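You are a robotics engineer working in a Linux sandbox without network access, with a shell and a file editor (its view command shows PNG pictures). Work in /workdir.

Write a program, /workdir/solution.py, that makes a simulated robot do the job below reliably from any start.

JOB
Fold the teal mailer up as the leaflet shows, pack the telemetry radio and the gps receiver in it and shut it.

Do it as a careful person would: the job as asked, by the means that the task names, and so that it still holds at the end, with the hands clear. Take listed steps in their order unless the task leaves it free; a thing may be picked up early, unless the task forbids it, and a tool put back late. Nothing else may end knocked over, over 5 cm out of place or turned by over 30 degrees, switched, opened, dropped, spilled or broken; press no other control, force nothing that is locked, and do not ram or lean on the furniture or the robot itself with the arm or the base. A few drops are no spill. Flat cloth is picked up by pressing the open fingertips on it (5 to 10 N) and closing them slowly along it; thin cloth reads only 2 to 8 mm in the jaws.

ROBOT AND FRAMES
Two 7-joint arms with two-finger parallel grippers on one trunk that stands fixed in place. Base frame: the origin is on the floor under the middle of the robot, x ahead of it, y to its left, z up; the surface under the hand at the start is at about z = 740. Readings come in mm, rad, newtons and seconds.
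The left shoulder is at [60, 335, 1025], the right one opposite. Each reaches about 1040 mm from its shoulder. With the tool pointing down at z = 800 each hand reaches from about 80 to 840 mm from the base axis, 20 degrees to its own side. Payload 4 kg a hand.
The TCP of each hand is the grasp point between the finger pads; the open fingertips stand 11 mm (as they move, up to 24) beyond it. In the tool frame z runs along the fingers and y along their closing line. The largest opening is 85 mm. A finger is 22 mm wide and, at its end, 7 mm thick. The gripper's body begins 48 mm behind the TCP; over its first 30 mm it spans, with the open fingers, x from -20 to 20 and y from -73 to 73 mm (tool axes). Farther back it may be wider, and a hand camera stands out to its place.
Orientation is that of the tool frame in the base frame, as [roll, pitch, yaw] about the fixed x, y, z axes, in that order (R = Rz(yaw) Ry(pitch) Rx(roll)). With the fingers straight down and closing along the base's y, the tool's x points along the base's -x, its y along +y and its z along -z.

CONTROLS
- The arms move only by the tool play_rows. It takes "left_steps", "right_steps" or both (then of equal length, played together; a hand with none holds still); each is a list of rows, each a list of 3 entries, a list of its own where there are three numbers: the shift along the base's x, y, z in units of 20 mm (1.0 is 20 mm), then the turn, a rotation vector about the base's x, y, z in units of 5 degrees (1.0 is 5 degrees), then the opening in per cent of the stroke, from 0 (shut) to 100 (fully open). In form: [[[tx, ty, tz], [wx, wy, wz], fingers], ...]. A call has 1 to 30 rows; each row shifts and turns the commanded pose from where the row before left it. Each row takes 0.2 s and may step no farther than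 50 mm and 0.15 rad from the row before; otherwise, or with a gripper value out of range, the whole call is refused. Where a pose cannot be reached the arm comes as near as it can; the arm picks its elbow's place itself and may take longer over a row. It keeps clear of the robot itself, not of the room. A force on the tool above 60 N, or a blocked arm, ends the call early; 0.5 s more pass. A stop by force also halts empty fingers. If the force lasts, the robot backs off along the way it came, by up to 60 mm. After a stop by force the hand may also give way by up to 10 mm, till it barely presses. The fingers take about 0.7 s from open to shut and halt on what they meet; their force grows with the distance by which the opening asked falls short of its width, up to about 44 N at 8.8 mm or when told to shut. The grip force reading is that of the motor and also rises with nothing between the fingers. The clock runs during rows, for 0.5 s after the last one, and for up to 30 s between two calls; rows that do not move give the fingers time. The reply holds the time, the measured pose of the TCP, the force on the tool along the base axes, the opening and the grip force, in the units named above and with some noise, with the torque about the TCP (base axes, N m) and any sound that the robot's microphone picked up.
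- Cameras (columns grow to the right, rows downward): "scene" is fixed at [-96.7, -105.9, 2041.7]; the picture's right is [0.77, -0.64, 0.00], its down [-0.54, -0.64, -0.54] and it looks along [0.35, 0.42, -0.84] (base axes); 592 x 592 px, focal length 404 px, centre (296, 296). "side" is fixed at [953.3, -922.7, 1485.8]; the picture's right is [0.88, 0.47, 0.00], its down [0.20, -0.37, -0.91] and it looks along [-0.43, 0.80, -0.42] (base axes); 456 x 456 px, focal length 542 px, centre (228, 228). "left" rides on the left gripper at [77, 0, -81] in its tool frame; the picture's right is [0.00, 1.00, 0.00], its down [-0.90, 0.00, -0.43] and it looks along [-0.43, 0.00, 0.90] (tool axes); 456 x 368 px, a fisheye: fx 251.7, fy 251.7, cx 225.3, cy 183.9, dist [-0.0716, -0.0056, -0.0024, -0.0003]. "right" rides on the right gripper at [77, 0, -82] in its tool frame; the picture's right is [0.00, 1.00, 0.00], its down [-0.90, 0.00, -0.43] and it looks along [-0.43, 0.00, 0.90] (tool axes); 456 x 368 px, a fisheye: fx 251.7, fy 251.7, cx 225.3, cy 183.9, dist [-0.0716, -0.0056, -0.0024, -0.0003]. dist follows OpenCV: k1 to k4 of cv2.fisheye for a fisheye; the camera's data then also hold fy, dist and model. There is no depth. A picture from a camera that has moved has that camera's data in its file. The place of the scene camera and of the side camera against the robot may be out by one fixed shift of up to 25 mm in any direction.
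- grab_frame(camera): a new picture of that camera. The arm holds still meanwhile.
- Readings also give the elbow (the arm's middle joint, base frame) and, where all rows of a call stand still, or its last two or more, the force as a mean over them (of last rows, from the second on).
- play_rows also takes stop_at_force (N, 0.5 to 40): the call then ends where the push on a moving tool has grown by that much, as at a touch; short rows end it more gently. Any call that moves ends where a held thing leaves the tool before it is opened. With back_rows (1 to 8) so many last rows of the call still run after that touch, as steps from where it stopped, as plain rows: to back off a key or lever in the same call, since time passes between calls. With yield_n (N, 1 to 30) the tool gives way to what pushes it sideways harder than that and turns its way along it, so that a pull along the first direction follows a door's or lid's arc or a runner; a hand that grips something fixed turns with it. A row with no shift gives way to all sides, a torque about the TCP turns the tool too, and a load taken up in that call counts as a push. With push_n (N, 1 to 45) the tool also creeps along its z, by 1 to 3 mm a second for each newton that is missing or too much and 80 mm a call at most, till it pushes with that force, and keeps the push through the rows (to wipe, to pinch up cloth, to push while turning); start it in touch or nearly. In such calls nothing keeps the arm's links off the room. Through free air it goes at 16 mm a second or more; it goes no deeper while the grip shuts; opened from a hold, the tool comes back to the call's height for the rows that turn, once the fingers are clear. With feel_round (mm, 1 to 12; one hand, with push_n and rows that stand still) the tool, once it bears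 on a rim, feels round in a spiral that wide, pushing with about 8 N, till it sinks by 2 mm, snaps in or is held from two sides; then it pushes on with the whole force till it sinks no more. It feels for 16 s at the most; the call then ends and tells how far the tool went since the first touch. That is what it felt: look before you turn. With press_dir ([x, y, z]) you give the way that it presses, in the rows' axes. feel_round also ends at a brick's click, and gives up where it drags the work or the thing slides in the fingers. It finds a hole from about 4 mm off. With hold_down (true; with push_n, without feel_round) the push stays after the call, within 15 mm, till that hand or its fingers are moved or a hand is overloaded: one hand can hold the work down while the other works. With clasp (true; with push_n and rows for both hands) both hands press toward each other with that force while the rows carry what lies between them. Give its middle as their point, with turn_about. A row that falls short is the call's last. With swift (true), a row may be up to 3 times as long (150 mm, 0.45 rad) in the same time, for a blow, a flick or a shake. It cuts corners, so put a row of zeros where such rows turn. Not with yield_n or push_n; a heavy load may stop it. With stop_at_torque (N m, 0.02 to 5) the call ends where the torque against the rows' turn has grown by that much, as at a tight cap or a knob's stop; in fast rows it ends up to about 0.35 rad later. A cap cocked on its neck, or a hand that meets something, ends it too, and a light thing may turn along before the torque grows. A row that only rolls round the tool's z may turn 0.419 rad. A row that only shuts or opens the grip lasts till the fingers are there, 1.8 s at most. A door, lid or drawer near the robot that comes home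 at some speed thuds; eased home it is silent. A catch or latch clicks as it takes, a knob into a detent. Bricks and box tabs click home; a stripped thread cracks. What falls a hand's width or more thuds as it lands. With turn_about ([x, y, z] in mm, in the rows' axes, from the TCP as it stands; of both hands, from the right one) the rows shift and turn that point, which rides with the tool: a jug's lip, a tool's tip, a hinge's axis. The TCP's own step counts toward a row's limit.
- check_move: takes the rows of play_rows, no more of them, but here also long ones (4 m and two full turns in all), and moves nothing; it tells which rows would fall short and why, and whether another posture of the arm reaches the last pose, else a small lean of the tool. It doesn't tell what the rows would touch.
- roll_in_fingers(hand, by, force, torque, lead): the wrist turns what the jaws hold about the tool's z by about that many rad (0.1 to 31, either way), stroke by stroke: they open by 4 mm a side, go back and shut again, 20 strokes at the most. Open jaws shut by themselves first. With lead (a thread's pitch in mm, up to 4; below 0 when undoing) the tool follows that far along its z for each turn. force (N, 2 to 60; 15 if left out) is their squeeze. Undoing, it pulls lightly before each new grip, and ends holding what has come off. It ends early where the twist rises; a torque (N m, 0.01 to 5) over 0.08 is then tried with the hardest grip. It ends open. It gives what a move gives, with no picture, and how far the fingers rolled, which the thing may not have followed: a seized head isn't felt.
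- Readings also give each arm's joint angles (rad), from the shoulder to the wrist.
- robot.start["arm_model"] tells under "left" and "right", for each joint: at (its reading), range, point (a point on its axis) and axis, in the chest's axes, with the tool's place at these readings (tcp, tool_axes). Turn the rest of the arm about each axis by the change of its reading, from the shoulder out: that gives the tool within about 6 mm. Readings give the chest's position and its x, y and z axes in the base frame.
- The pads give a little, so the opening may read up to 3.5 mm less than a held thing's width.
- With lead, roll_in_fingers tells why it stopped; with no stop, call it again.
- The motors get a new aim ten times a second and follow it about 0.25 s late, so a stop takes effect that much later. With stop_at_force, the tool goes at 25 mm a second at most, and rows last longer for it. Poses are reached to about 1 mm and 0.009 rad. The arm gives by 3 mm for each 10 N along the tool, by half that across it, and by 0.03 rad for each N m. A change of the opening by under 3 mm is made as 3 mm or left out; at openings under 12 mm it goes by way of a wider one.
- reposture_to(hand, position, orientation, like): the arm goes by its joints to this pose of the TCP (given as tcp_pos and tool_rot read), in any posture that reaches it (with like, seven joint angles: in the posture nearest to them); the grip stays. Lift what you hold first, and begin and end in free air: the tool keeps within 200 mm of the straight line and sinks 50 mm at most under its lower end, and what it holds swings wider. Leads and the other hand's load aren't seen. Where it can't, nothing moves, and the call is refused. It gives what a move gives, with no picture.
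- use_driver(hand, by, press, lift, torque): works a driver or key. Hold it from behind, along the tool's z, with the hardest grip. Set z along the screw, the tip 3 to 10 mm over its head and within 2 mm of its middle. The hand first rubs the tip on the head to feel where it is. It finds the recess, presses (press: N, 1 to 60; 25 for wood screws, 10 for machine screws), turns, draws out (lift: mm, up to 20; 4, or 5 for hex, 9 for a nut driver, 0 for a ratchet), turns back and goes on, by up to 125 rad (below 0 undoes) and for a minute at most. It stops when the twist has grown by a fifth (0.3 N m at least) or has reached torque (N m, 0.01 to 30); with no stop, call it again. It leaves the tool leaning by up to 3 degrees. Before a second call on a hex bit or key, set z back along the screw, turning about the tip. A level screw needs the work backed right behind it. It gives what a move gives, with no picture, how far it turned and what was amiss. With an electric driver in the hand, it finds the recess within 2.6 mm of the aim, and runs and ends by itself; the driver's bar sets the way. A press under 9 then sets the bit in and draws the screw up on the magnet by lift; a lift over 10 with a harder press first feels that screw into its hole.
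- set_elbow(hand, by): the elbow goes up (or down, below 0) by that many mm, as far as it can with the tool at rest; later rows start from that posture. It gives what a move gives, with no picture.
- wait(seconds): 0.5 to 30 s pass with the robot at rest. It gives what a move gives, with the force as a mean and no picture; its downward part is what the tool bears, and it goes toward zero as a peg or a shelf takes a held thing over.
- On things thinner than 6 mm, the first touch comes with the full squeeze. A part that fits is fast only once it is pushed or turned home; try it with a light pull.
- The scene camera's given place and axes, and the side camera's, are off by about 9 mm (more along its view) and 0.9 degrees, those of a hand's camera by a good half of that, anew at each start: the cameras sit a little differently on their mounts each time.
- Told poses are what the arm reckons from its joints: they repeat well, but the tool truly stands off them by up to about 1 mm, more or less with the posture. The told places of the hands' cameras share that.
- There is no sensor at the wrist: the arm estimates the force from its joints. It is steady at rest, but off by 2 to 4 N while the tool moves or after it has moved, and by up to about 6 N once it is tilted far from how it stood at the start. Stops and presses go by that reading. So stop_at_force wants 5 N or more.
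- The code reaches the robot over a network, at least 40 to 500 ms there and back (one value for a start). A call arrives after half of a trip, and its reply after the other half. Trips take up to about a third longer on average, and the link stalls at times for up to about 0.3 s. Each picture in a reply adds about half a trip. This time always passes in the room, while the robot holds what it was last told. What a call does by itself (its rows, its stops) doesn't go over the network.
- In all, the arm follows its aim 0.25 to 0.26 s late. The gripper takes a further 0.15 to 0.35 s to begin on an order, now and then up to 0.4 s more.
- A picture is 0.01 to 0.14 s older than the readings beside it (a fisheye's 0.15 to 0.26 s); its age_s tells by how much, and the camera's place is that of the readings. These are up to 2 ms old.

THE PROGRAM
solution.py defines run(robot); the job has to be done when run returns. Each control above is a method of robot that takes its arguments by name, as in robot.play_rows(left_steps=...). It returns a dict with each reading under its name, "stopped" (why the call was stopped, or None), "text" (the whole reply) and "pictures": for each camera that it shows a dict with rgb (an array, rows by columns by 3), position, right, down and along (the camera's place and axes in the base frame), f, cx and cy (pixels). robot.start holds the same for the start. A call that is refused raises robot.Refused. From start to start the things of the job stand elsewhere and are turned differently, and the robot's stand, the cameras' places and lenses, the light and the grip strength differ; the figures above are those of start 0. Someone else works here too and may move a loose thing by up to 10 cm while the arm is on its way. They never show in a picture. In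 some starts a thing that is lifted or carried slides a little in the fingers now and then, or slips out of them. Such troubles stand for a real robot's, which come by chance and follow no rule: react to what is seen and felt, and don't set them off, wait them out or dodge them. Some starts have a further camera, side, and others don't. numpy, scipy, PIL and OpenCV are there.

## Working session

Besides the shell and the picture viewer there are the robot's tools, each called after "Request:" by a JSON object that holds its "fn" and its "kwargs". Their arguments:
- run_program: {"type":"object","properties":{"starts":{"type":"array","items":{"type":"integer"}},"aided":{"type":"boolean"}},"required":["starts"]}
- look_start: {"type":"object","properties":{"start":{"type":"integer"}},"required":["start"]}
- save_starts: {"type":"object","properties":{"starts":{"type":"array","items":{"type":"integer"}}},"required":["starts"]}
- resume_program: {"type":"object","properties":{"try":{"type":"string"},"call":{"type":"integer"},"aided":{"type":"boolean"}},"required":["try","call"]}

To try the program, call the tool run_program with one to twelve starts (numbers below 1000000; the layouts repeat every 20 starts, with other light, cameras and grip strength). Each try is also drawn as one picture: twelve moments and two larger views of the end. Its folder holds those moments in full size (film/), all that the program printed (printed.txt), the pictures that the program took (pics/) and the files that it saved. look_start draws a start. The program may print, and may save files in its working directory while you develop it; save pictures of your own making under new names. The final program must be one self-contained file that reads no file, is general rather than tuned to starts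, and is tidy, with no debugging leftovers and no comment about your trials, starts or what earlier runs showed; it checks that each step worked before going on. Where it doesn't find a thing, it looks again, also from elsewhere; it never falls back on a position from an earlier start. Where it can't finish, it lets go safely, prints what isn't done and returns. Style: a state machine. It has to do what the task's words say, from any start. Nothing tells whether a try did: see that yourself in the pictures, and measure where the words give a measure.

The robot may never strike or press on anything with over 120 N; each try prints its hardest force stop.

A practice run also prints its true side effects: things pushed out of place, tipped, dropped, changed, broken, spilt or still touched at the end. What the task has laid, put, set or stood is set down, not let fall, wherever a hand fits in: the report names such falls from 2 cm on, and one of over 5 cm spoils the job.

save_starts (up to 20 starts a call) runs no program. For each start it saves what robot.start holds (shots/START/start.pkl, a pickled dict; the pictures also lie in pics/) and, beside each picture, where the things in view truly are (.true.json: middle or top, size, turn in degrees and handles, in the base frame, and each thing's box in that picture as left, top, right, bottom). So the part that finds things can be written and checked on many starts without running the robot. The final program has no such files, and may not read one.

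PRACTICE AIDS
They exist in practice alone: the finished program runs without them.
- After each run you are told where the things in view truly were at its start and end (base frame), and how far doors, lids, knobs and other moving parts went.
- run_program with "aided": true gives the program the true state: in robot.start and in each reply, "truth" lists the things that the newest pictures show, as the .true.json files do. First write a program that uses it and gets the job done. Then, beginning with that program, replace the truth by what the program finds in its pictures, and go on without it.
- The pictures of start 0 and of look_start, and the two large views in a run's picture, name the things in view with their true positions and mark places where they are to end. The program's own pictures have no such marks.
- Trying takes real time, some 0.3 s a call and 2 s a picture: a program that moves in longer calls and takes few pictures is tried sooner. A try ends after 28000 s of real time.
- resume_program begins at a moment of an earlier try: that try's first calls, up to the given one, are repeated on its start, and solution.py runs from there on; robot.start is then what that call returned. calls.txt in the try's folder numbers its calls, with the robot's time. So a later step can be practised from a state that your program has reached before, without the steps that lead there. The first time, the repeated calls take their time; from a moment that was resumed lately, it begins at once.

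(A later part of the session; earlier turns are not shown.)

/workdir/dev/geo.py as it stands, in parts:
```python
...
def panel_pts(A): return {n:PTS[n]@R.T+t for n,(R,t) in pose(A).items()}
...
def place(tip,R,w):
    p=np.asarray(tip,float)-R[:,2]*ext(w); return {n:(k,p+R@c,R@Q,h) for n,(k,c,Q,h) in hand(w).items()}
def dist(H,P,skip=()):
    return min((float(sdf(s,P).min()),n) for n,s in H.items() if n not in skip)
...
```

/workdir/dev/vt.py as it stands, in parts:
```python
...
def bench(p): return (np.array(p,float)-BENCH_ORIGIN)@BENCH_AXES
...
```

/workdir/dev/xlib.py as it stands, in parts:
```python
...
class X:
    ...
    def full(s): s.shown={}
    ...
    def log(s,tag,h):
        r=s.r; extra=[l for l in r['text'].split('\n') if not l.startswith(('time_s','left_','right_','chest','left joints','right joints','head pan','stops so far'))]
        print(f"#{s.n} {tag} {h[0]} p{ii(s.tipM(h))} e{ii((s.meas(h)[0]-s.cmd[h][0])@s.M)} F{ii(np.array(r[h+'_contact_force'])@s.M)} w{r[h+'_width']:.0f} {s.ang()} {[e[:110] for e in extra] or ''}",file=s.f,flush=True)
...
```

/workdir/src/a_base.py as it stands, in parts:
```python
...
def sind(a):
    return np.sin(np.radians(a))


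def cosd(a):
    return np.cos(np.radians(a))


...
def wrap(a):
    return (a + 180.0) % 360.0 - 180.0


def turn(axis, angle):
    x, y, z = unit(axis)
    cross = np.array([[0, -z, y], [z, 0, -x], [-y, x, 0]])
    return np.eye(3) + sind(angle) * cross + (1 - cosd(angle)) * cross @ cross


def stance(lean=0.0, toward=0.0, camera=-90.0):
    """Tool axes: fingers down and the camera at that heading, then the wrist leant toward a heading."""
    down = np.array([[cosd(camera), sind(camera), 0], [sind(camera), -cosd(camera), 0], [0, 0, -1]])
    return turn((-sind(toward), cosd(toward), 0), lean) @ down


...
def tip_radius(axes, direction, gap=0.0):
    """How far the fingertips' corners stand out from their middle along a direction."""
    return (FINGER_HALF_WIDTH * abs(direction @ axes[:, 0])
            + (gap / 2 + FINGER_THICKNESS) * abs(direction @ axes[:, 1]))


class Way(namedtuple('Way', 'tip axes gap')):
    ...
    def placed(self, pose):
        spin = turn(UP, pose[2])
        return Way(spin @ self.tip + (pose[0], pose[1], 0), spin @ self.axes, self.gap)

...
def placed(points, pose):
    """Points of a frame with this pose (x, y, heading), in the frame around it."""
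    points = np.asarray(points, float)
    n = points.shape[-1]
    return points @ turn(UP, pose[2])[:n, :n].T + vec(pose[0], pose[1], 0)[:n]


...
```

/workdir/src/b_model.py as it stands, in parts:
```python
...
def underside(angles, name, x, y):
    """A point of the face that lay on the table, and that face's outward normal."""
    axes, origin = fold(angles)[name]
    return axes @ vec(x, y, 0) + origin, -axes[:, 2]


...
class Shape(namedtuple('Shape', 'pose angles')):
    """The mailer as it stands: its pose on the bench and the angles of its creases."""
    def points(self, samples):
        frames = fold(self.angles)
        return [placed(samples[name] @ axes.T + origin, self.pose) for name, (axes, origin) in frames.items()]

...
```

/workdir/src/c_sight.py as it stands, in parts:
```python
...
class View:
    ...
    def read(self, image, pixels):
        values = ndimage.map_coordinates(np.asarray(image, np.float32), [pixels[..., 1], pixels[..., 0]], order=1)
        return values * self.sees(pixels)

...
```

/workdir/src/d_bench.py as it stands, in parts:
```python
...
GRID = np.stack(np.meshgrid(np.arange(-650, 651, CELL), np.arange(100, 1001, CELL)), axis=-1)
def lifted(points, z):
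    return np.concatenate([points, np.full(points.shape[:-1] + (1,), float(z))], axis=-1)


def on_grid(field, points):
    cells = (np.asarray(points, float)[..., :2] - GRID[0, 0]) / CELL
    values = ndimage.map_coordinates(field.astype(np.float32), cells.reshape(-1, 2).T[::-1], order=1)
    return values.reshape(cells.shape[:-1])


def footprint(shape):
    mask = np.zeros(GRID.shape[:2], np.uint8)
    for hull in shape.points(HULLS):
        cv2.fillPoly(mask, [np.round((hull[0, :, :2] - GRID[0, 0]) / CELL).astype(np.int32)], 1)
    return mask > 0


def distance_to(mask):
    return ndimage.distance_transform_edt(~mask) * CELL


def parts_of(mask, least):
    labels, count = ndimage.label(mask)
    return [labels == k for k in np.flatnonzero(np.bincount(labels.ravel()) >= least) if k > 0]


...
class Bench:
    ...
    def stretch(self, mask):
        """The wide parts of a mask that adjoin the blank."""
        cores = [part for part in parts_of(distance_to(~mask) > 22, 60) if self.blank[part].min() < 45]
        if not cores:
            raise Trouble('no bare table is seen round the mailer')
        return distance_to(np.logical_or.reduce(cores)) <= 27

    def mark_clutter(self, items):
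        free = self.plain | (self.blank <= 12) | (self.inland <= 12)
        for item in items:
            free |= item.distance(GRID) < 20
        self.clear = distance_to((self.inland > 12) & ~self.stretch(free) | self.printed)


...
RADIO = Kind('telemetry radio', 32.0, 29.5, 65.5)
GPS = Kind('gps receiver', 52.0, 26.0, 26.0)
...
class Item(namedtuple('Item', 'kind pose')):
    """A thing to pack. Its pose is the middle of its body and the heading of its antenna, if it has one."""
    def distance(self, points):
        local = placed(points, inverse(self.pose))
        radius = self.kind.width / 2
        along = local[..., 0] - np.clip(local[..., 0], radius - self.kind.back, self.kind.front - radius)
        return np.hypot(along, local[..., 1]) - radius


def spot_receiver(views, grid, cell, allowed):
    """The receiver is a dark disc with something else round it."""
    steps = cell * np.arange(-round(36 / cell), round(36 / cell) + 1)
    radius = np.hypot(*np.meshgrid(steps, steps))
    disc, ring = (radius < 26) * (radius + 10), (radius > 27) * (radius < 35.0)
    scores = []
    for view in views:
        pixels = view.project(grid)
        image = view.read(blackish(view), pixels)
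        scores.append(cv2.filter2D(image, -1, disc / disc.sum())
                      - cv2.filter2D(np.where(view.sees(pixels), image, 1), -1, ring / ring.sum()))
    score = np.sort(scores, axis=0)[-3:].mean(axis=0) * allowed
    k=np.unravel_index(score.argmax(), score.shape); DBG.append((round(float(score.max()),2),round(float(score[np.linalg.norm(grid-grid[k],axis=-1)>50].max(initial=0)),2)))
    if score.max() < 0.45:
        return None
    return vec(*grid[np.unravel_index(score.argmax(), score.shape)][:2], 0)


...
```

View /workdir/v/a.png

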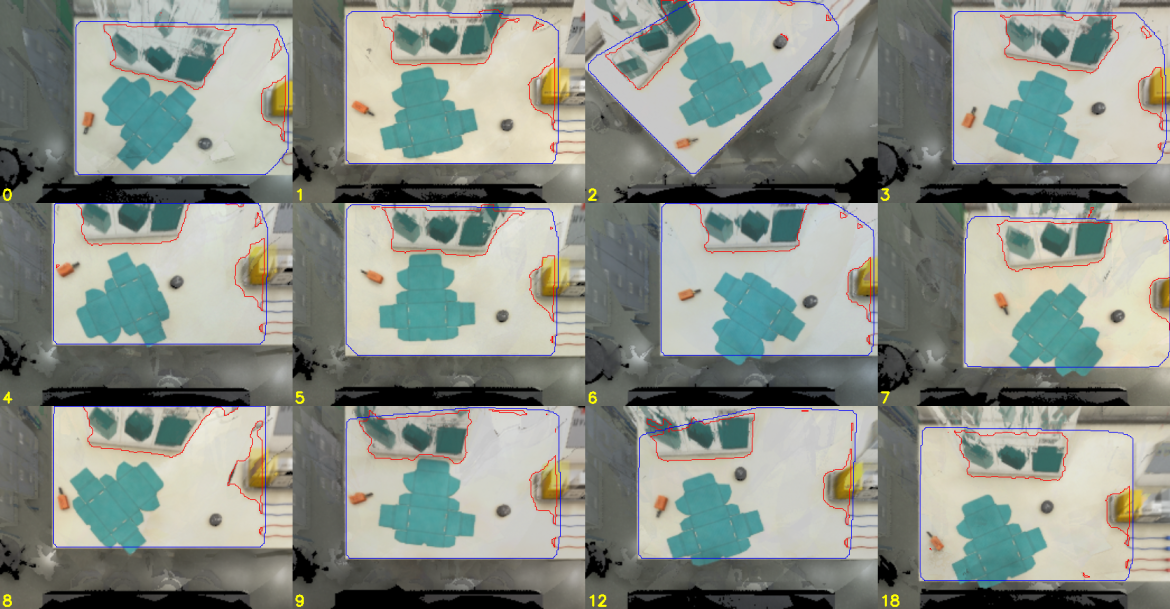

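```bash
cd /workdir && cat > v/pk.py <<'E'
import sys; sys.path.insert(0,'dev')
from vt import *
from d_bench import *
import geo
from scipy.optimize import minimize
A={'F':89,'B':89,'LID':3,'T':19}
for S in 'RL': A.update({S+'O':90,S+'T':90,S+'I':90,S+'FE':90,S+'BE':90})
PP=geo.panel_pts(A); P=np.vstack([PP[k] for k in('F','B','LID','T','RI','LI','RT','LT')]); P=P[(P[:,2]>50)|(np.arange(len(P))%4==0)]
def itempts(it):
    if it.kind is GPS: a=np.linspace(0,6.28,40); q=np.c_[26*np.cos(a),26*np.sin(a)]
    else: q=np.array([(x,y) for x in np.linspace(-29.5,29.5,13) for y in(-16,16)]+[(x,y) for x in(-29.5,29.5) for y in(-8,0,8)]+[(x,y) for x in np.linspace(30,65.5,8) for y in(-4,4)])
    return placed(q,it.pose)
def handclear(w,pts):
    r=[]
    for dz in (0,20,45):
        H=geo.place(w.tip+[0,0,dz],w.axes,w.gap); r.append(geo.dist(H,P))
    r=min(r); o=geo.dist(geo.place(w.tip,w.axes,w.gap),lifted(pts,16)) if pts is not None else (99,'')
    return r[0]-1.35,o[0]
def ev(x,var,order,show=False):
    gx,gy,th,lr,px,py,ph,lg,off=x; off=np.clip(off,-10,12)
    ax=stance(lr,th,th); wr=Way((gx,gy,2.7+4+11*abs(sind(lr))),ax,39); ah=th+(0 if var==0 else 180)
    radio=Item(RADIO,vec(gx-off*cosd(ah),gy-off*sind(ah),ah)); gps=Item(GPS,vec(px,py,0))
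    wg=Way((px,py,2.7+4+11*abs(sind(lg))),stance(lg,ph,ph),58)
    R,G=itempts(radio),itempts(gps)
    c=[*handclear(wr,G if order else None),*handclear(wg,None if order else R),gps.distance(R).min()]
    allp=np.vstack([R,G]); c+=[67-np.abs(allp[:,0]).max(),allp[:,1].min()+49,52.6-allp[:,1].max()]
    if show: print('var',var,'gpsfirst' if order else 'radiofirst',x,np.array(c))
    c=np.array(c); return np.log(np.exp(-c/.6).sum())*.6+.0005*(lr**2+lg**2)
for var,x0 in ((0,(-28,0,-50,10,18,19,-110,14,0)),(1,(-20,-12,-55,10,18,19,-110,14,0)),(1,(-26,-12,-65,10,18,10,-100,14,8))):
    for order in (0,1):
        r=minimize(ev,x0,args=(var,order),method='Nelder-Mead',options=dict(maxfev=700,initial_simplex=np.vstack([x0,x0+np.eye(9)*6]))); ev(r.x,var,order,True)
E
time python3 v/pk.py
```

```text
var 0 radiofirst [ -26.2    6.5  -55.7   14.    26.7   14.5 -124.9   19.5    8. ] [ 7.6 99.   5.8  6.7  6.3  6.4  5.7  6.1]
var 0 gpsfirst [ -33.1    5.6  -46.7   11.9   22.6   23.  -115.9   16.3   -1.4] [ 3.1  3.1  3.4 99.  10.4  3.   3.2  3.6]
var 1 radiofirst [ -25.    -0.5  -55.6    8.    25.6   12.9 -125.    17.6   11. ] [ 5.9 99.   5.9  8.   7.4  7.9  6.   5.8]
var 1 gpsfirst [ -26.8   -5.   -58.7    5.7   29.7   17.3 -125.4   23.     6.5] [ 4.9  5.4  5.1 99.  17.9  6.1  4.9  5.1]
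var 1 radiofirst [ -26.7   -7.   -59.4    4.8   24.3   17.4 -111.3   31.4    3.5] [ 4.4 99.   4.7  5.9 14.3  5.3  5.5  4.2]
var 1 gpsfirst [ -24.7  -12.6  -66.6    4.1   23.1   23.2 -116.7   18.6   -0.3] [ 4.1  4.7  4.1 99.  16.1 12.5  3.2  3.3]
real	1m37.928s
user	1m38.041s
sys	0m0.052s
```

```bash
cd /workdir && python3 - <<'E'
s=open('src/d_bench.py').read()
s=s.replace("DBG=[]\n","")
import re
s=re.sub(r"    k=np.unravel_index.*\n","",s)
s=s.replace("        self.clear = distance_to((self.inland > 12) & ~self.stretch(free) | self.printed)",
"        clutter = parts_of((self.inland > 12) & ~self.stretch(free) | self.printed, 60)\n        self.clear = distance_to(np.logical_or.reduce(clutter)) if clutter else np.full(free.shape, 999.0)")
s=s.replace("score.max() < 0.45","score.max() < 0.42")
s+='''

# ---------------------------------------------------------------- where to work

SHOULDER, WRIST_BEHIND_TIP = vec(335, 60, 285), 333.0
BLANK = Shape(vec(0, 0, 0), {})
BLANK_MIDDLE, BLANK_RADIUS = vec(0, 50), 233.0


def strain(way, side):
    """By how much a pose has the wrist too far from the shoulder or too near to it."""
    span = np.linalg.norm(way.tip - way.axes[:, 2] * WRIST_BEHIND_TIP - SHOULDER * (side, 1, 1))
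    return max(span - 708, 290 - span, 0)


def shortfall(field, points, margin):
    return float(np.maximum(margin - on_grid(field, points), 0).max())


def outline(shape):
    return np.concatenate([hull[0, ::2, :2] for hull in shape.points(HULLS)])


def poses_between(start, end):
    """The blank's poses on its way, turning about its middle."""
    a, b, angle = placed(BLANK_MIDDLE, start), placed(BLANK_MIDDLE, end), wrap(end[2] - start[2])
    count = int(max(np.linalg.norm(b - a) / 10, abs(angle) / 3)) + 2
    return [about(a + k * (b - a), start[2] + k * angle) for k in np.linspace(0, 1, count)]


def about(middle, angle):
    return vec(*(middle - placed(BLANK_MIDDLE, (0, 0, angle))), wrap(angle))


def lid_station(bench):
    """Where the blank lies, and which hand works, while the lid is raised from beyond its far edge."""
    rim = np.concatenate([outline(BLANK), [(x, 305) for x in range(-80, 81, 40)]])

    def cost(choice):
        side, pose = choice
        ways = {side: Way((-45, 290, 0), stance()), -side: Way((141, -23, 0), stance(45, 0, 180))}
        faults = (shortfall(bench.clear, placed(rim, pose), 12)
                  + shortfall(bench.inland, placed([(-side * 141, -45), (side * 88, -30)], pose), 10)
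                  + sum(strain(way.on(hand).placed(pose), hand) for hand, way in ways.items()))
        return 5 * faults + 0.15 * abs(pose[0]) + 0.2 * abs(pose[1] - 400) + 2 * abs(pose[2])

    return min(((side, vec(x, y, -side * angle)) for side in HAND for x in range(-180, 181, 20)
                for y in range(320, 481, 10) for angle in (-6, 0, 6, 12, 18)), key=cost)


def wall_station(bench):
    """Where the mailer stands while its walls are folded, with table under the fingertips round it."""
    def cost(pose):
        faults = (shortfall(bench.clear, placed([(x, y) for x in (-250, 0, 250) for y in (0, 150)], pose), 25)
                  + shortfall(bench.inland, placed([(-240, 0), (240, 0), (-50, -128), (50, -128)], pose), 8))
        return 5 * faults + 0.15 * abs(pose[0]) + 0.5 * abs(pose[1] - 495) + 2 * abs(pose[2])

    return min((vec(x, y, angle) for x in range(-120, 121, 10) for y in range(465, 536, 10)
                for angle in range(-12, 13, 4)), key=cost)


def route(bench, shape, goal):
    """Poses to slide the mailer through: straight there, or by way of a spot with room to turn."""
    def room(start, end):
        return min(on_grid(bench.clear, outline(Shape(pose, shape.angles))).min() for pose in poses_between(start, end))

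    if abs(wrap(goal[2] - shape.pose[2])) < 15 or room(shape.pose, goal) >= min(20, room(shape.pose, shape.pose)):
        return [goal]
    middle = (placed(BLANK_MIDDLE, shape.pose) + placed(BLANK_MIDDLE, goal)) / 2
    faults = np.maximum(BLANK_RADIUS + 25 - bench.clear, 0) + np.maximum(150 - bench.inland, 0)
    hub = GRID.reshape(-1, 2)[np.argmin(5 * faults + np.linalg.norm(GRID - middle, axis=-1))]
    return [about(hub, shape.pose[2]), about(hub, goal[2]), goal]


def elbow_room(shape, legs, stations):
    """For each spot, the room left by the mailer's way and by the fingers round it at its stations."""
    poses = [pose for start, end in zip([shape.pose] + legs, legs) for pose in poses_between(start, end)]
    swept = np.logical_or.reduce([footprint(Shape(pose, shape.angles)) for pose in poses + [shape.pose]])
    worked = np.logical_or.reduce([footprint(Shape(pose, shape.angles)) for pose in stations])
    return np.minimum(distance_to(swept) - 20, distance_to(worked) - 45)
'''
open('src/d_bench.py','w').write(s)
E
cat > src/e_strokes.py <<'E'
from d_bench import *
# ---------------------------------------------------------------- strokes, in the mailer's frame

Move = namedtuple('Move', 'ways step pause')
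POST = eye(vec(0, 10, 20), stance(42, 0, 180), 385)
WALL_X, WALL_TOP = 84.5, 61.7


def move(*ways, step=40.0, pause=0.0):
    return Move(list(ways), step, pause)


def standing(x, y, axes, gap=0.0, height=CARD):
    """The pose in which the fingertips' lowest corner rests on a surface."""
    return Way((x, y, height + tip_radius(axes, UP, gap)), axes, gap)


def touching(angles, name, x, y, axes, clear=0.0):
    """The pose in which the shut fingertips touch a panel's underside."""
    point, normal = underside(angles, name, x, y)
    return Way(point + normal * (tip_radius(axes, normal) + clear), axes)


def hooking(angles, name, x, y, axes, gap, clear=0.0):
    """The pose in which the finger nearer to the front wall touches a panel's underside."""
    point, normal = underside(angles, name, x, y)
    back = axes[:, 1] * np.sign(axes[1, 1])
    stand_off = FINGER_HALF_WIDTH * abs(normal @ axes[:, 0]) + FINGER_THICKNESS / 2 * abs(normal @ back) + clear
    return Way(point + normal * stand_off + back * (gap + FINGER_THICKNESS) / 2, axes, gap)


def pry(hinge, out, length, axes, gap, bite, top):
    """Bear on the cut edge of a flat panel and rise, so that friction lifts it and its crease takes a set."""
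    hinge, out = vec(*hinge, -0.5), vec(*out, 0)

    def edge(angle):
        reach = FINGER_HALF_WIDTH + (length - bite) * cosd(angle)
        return Way(hinge + out * reach + UP * (length - bite / 2) * sind(angle), axes, gap)

    start, away = Way(hinge + out * (length + 17), axes, gap), edge(top).by(*30 * out)
    return [move(start.by(z=90)), move(start.by(z=15), start), move(edge(0), edge(0), step=8),
            move(*map(edge, np.linspace(0, top, 8)[1:]), step=15), move(away.by(z=5), away.by(z=70))]


def lift_tuck():
    return [move(Way((150, 200, 150), stance(), 70))] + pry((0, 217.5), (0, 1), 52.5, stance(), 70, 12, 45) + [
        move(Way((200, 200, 150), stance(), 70))]


def lift_side():
    return pry((151, 0), (1, 0), 60, stance(camera=180), 0, 11, 50)


def fold_back(dwell):
    """Swing the lid up by its raised edge, slide down its back and overbend the back wall."""
    axes, x = stance(), -45

    def edge(angle):
        height = CARD / 2 + 213.6 * sind(angle + 4.3) - 16 - angle / 10
        return Way((x, 54 + 207.6 * cosd(angle + 4.3) + FINGER_HALF_WIDTH, max(1, height)), axes)

    def face(angle, radius):
        return touching({'back': angle}, 'back', x, 54 + radius, axes)

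    over = (90, 190), (100, 188), (110, 185), (120, 160), (126, 110), (130, 70), (135, 46)
    back = (130, 60), (122, 110), (115, 160), (103, 185), (90, 190), (72, 190)
    return [move(Way((150, 200, 150), axes), Way((x, 290, 80), axes)), move(Way((x, 287, 1), axes)),
            move(*map(edge, (0, 3, 6, 10, 15, 20)), step=10), move(*map(edge, (28, 36, 44, 52, 60, 70, 80)), step=16),
            move(*(face(*at) for at in over), step=25), move(face(150, 46), step=5, pause=dwell),
            move(*(face(*at) for at in back), step=25),
            move(Way((x, 130, 250), axes), Way((220, 60, 250), axes))]


def fold_front(dwell):
    axes, x = stance(12, -90), 35
    low = tip_radius(axes, UP) + 1

    def edge(angle):
        return Way((x, -62.1 - 54.5 * cosd(angle), max(low, 58.5 * sind(angle) - 12.65)), axes)

    def face(angle):
        return touching({'front': angle}, 'front', x, -100, axes)

    return pry((14, -54), (0, -1), 58.5, stance(), 70, 14, 42) + [
        move(Way((x, -140, 60), axes), Way((x, -128, low), axes)),
        move(*map(edge, (14, 25, 40, 55, 70)), *map(face, (85, 100, 115, 130)), step=10),
        move(face(150), step=5, pause=dwell), move(*map(face, (130, 110, 90, 70)), step=15),
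        move(Way((x + 60, -110, 120), stance()))]


def fold_ear(angles, end, dwell):
    """Swing the ear of the front or the back wall in, and overbend it."""
    name = end + ' ear', RIGHT

    def face(angle, clear=0.0):
        if end == 'front':
            return touching({**angles, name: angle}, name, 117, -76, stance(8), clear)
        return touching({**angles, name: angle}, name, 117, 72, stance(max(38, 48 - angle / 8), 10 - angle / 3), clear)

    start, last = face(0, 10), face(60)
    come = [start.by(20, -10, 80)] if end == 'front' else [start.by(120, -40, 110), start.by(60, 10, 50)]
    leave = Way(last.tip + (30, -10, 80), stance()) if end == 'front' else Way(last.tip + (60, -20, 70), stance(20))
    return [move(*come), move(start),
            move(*map(face, (0, 20, 40, 60, 80, 100, 120, 140, 155, 168)), step=10, pause=dwell),
            move(*map(face, (150, 125, 100, 75, 60)), step=15), move(leave)]


def right_back(angles, top):
    """Push the back wall upright again, by the top of the lid."""
    def face(angle, clear=0.0):
        return touching({'back': angle, 'tuck': 15}, 'tuck', 45, 234, stance(), clear)

    start, last = face(min(angles['back'] - 6, 70), 10), face(76)
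    return [move(Way((200, 0, 200), stance()), Way((190, 150, 240), stance()), start.by(0, 10, 70)), move(start),
            move(face(80), face(90), face(top + 6), step=12, pause=3), move(last, step=25),
            move(last.by(z=80), Way((190, 80, 230), stance()), Way((200, -40, 170), stance()))]


def right_front(angles, top):
    def face(angle, clear=0.0):
        return touching({'front': angle}, 'front', 55, -96, stance(8), clear)

    start, last = face(min(angles['front'] - 6, 70), 8), face(74)
    return [move(start.by(20, 0, 80)), move(start), move(face(80), face(top), step=8, pause=3),
            move(last, last.by(20, 0, 80), step=20)]


def rolled(outer, curl):
    """The three creases of a side wall, as the top and the inner wall share a curl between them."""
    top = min(curl / 5, 12) + max(0, curl - 140) * 1.95
    return {('outer', RIGHT): outer, ('top', RIGHT): top, ('inner', RIGHT): curl - top}


def roll_side():
    """Raise the side wall by its edge, back it with the outer finger and curl it over with the inner one."""
    def across(lean):
        return vec(cosd(lean), 0, -sind(lean))

    def edge(outer, bite=5):
        axes = stance(25)
        point, normal = underside(rolled(outer, 20), ('inner', RIGHT), 211 - bite, 0)
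        tip = point + axes[:, 2] * 14 + across(25) * 8
        return Way((tip[0], 0, max(tip[2], tip_radius(axes, UP) + 1)), axes)

    def inner_finger(outer, curl, lean, radius):
        point, normal = underside(rolled(outer, curl), ('inner', RIGHT), 154.2 + radius, 0)
        return point + normal * FINGER_THICKNESS / 2 * abs(normal @ across(lean))

    def pushing(outer, curl, lean, gap, radius):
        tip = inner_finger(outer, curl, lean, radius) + across(lean) * (gap + FINGER_THICKNESS) / 2
        return Way(tip, stance(lean), gap)

    def pinching(curl, height, radius=43):
        lean = 30.0
        for _ in range(4):
            inner, outer = inner_finger(90, curl, lean, radius), vec(89.7 + 3.6 * cosd(lean), 0, height)
            lean = np.degrees(np.arctan2(inner[2] - outer[2], outer[0] - inner[0]))
        return Way((inner + outer) / 2, stance(lean), np.linalg.norm(outer - inner) - FINGER_THICKNESS)

    start = edge(0, -12)
    rising = ((52, 30, 28, 0, 38), (62, 36, 28, 20, 36), (68, 40, 28, 45, 36), (72, 42, 28, 72, 36),
              (76, 45, 42, 72, 38), (82, 50, 54, 72, 40))
    curling = (75, 31), (90, 33), (105, 33), (120, 31), (135, 29), (148, 27, 41), (160, 25, 40), (170, 23, 39)
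    return [move(start.by(10, 0, 120)), move(start.by(5, 0, 20), start),
            move(*map(edge, (0, 5, 10, 20, 30, 40)), step=10),
            move(*(pushing(*at) for at in rising), pinching(60, 28), step=6),
            move(*(pinching(*at) for at in curling), step=5)]


def seat_side(depth):
    """Squeeze the doubled wall, then press its top with the palm till the tabs click into their slots."""
    shut, over = Way((WALL_X, 0, 22), stance(10, -90)), Way((WALL_X, 25, 31), stance(43, -90), 16)
    down = over.by(z=-depth)
    return [move(*[shut] * 5), move(*[shut.by(gap=16)] * 2), move(over),
            move(over.by(z=-17), down, down, step=3), move(*[down.by(gap=0)] * 3), move(*[down] * 3),
            move(over.by(z=-5), over.by(z=-5, gap=30), Way((WALL_X, 5, 95), stance(20, -90), 30), step=20)]


def pinch_wall():
    over = Way((WALL_X, -5, 32), stance(12, -90), 30)
    return [move(over.by(0, -10, 68)), move(over, over.by(gap=0), over.by(z=-3, gap=0), step=25)]


WING_AXES = stance(72, 0, 180)


def wing_hook(angles, angle, clear=0.0):
    return hooking({'back': angles['back'], ('wing', RIGHT): angle}, ('wing', RIGHT), 110, 158, WING_AXES, 62, clear)


def fold_wing(angles, dwell):
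    """Swing the wing forward and pinch it flat against the lid."""
    start, pinch = wing_hook(angles, -35, 6), Way((47, 53, 106), WING_AXES)
    return [move(start.by(70, 5, 20)), move(start),
            move(*(wing_hook(angles, angle) for angle in range(0, 141, 20)), step=10),
            move(*[pinch.by(2, -3, gap=24)] * 2, *[pinch] * 3, step=10, pause=dwell)]


def leave_wing(angles):
    return [move(Way((49, 49, 106), WING_AXES, 30), *(wing_hook(angles, angle) for angle in (140, 115, 90, 70)), step=15),
            move(Way((200, 50, 150), WING_AXES, 62))]


TUCK_AXES = stance(12, 0, 180)


def tuck_hook(angles, angle, x, gap=60, clear=0.0):
    return hooking({'back': angles['back'], 'tuck': angle}, 'tuck', x, 254, TUCK_AXES, gap, clear)


def fold_tuck(angles, dwell):
    start, last = tuck_hook(angles, 0, 28, clear=8), tuck_hook(angles, 40, 28)
    return [move(Way((180, 0, 200), stance(20, 0, -135), 60), Way((130, 100, 260), TUCK_AXES, 60), start.by(z=45)),
            move(start), move(*(tuck_hook(angles, a, 28) for a in (20, 40, 60, 80, 100, 112)), step=10, pause=dwell),
            move(*(tuck_hook(angles, a, 28) for a in (90, 65, 40)), last.by(z=40), step=15),
            move(Way((190, -20, 240), stance(20, 0, -150), 60))]


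def lid_axes(lean):
    return turn((1, 0, 0), lean) @ TUCK_AXES


def lower_lid(angles):
    """Hold the tuck flap bent under the lid between the fingers, and lead it in behind the front wall."""
    def wedge(lid, tuck, lean):
        axes, bent = lid_axes(lean), {'back': angles['back'], 'lid': lid, 'tuck': tuck}
        back = axes[:, 1] * np.sign(axes[1, 1])
        flap = underside(bent, 'tuck', 30, 255.5)[0]
        point, normal = underside(bent, 'lid', 30, 150)
        gap = (point - flap) @ normal / (back @ normal)
        return Way(flap + back * gap / 2, axes, gap)

    start = tuck_hook(angles, 40, 30)
    arc = ((12, 121, -6), (20, 121, -2), (30, 121, 4), (40, 121, 10), (50, 121, 16), (56, 121, 19), (61, 121, 22),
           (66, 118, 23))
    return [move(Way((170, 50, 230), stance(35, 0, 180), 60), start.by(z=30)), move(start),
            move(*(tuck_hook(angles, a, 30, 60 - (a - 55) / 3) for a in (55, 70, 85, 100)),
                 wedge(3, 112, -5), wedge(6, 120, -8), *(wedge(*at) for at in arc), step=8)]


def press_lid(angles):
    def top(lid, lean, along):
        axes = lid_axes(lean)
        point = underside({'back': angles['back'], 'lid': lid}, 'lid', 30, 113 + along)[0]
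        return Way(point - axes[:, 1] * np.sign(axes[1, 1]) * 22, axes, 44)

    last = top(93, 12, 76)
    return [move(*[top(69, 20, 72)] * 2, step=8), move(*(top(lid, 12, 76) for lid in (75, 81, 87, 93)), step=6, pause=4),
            move(last.by(z=80))]
E
```

```text
(no output)
```

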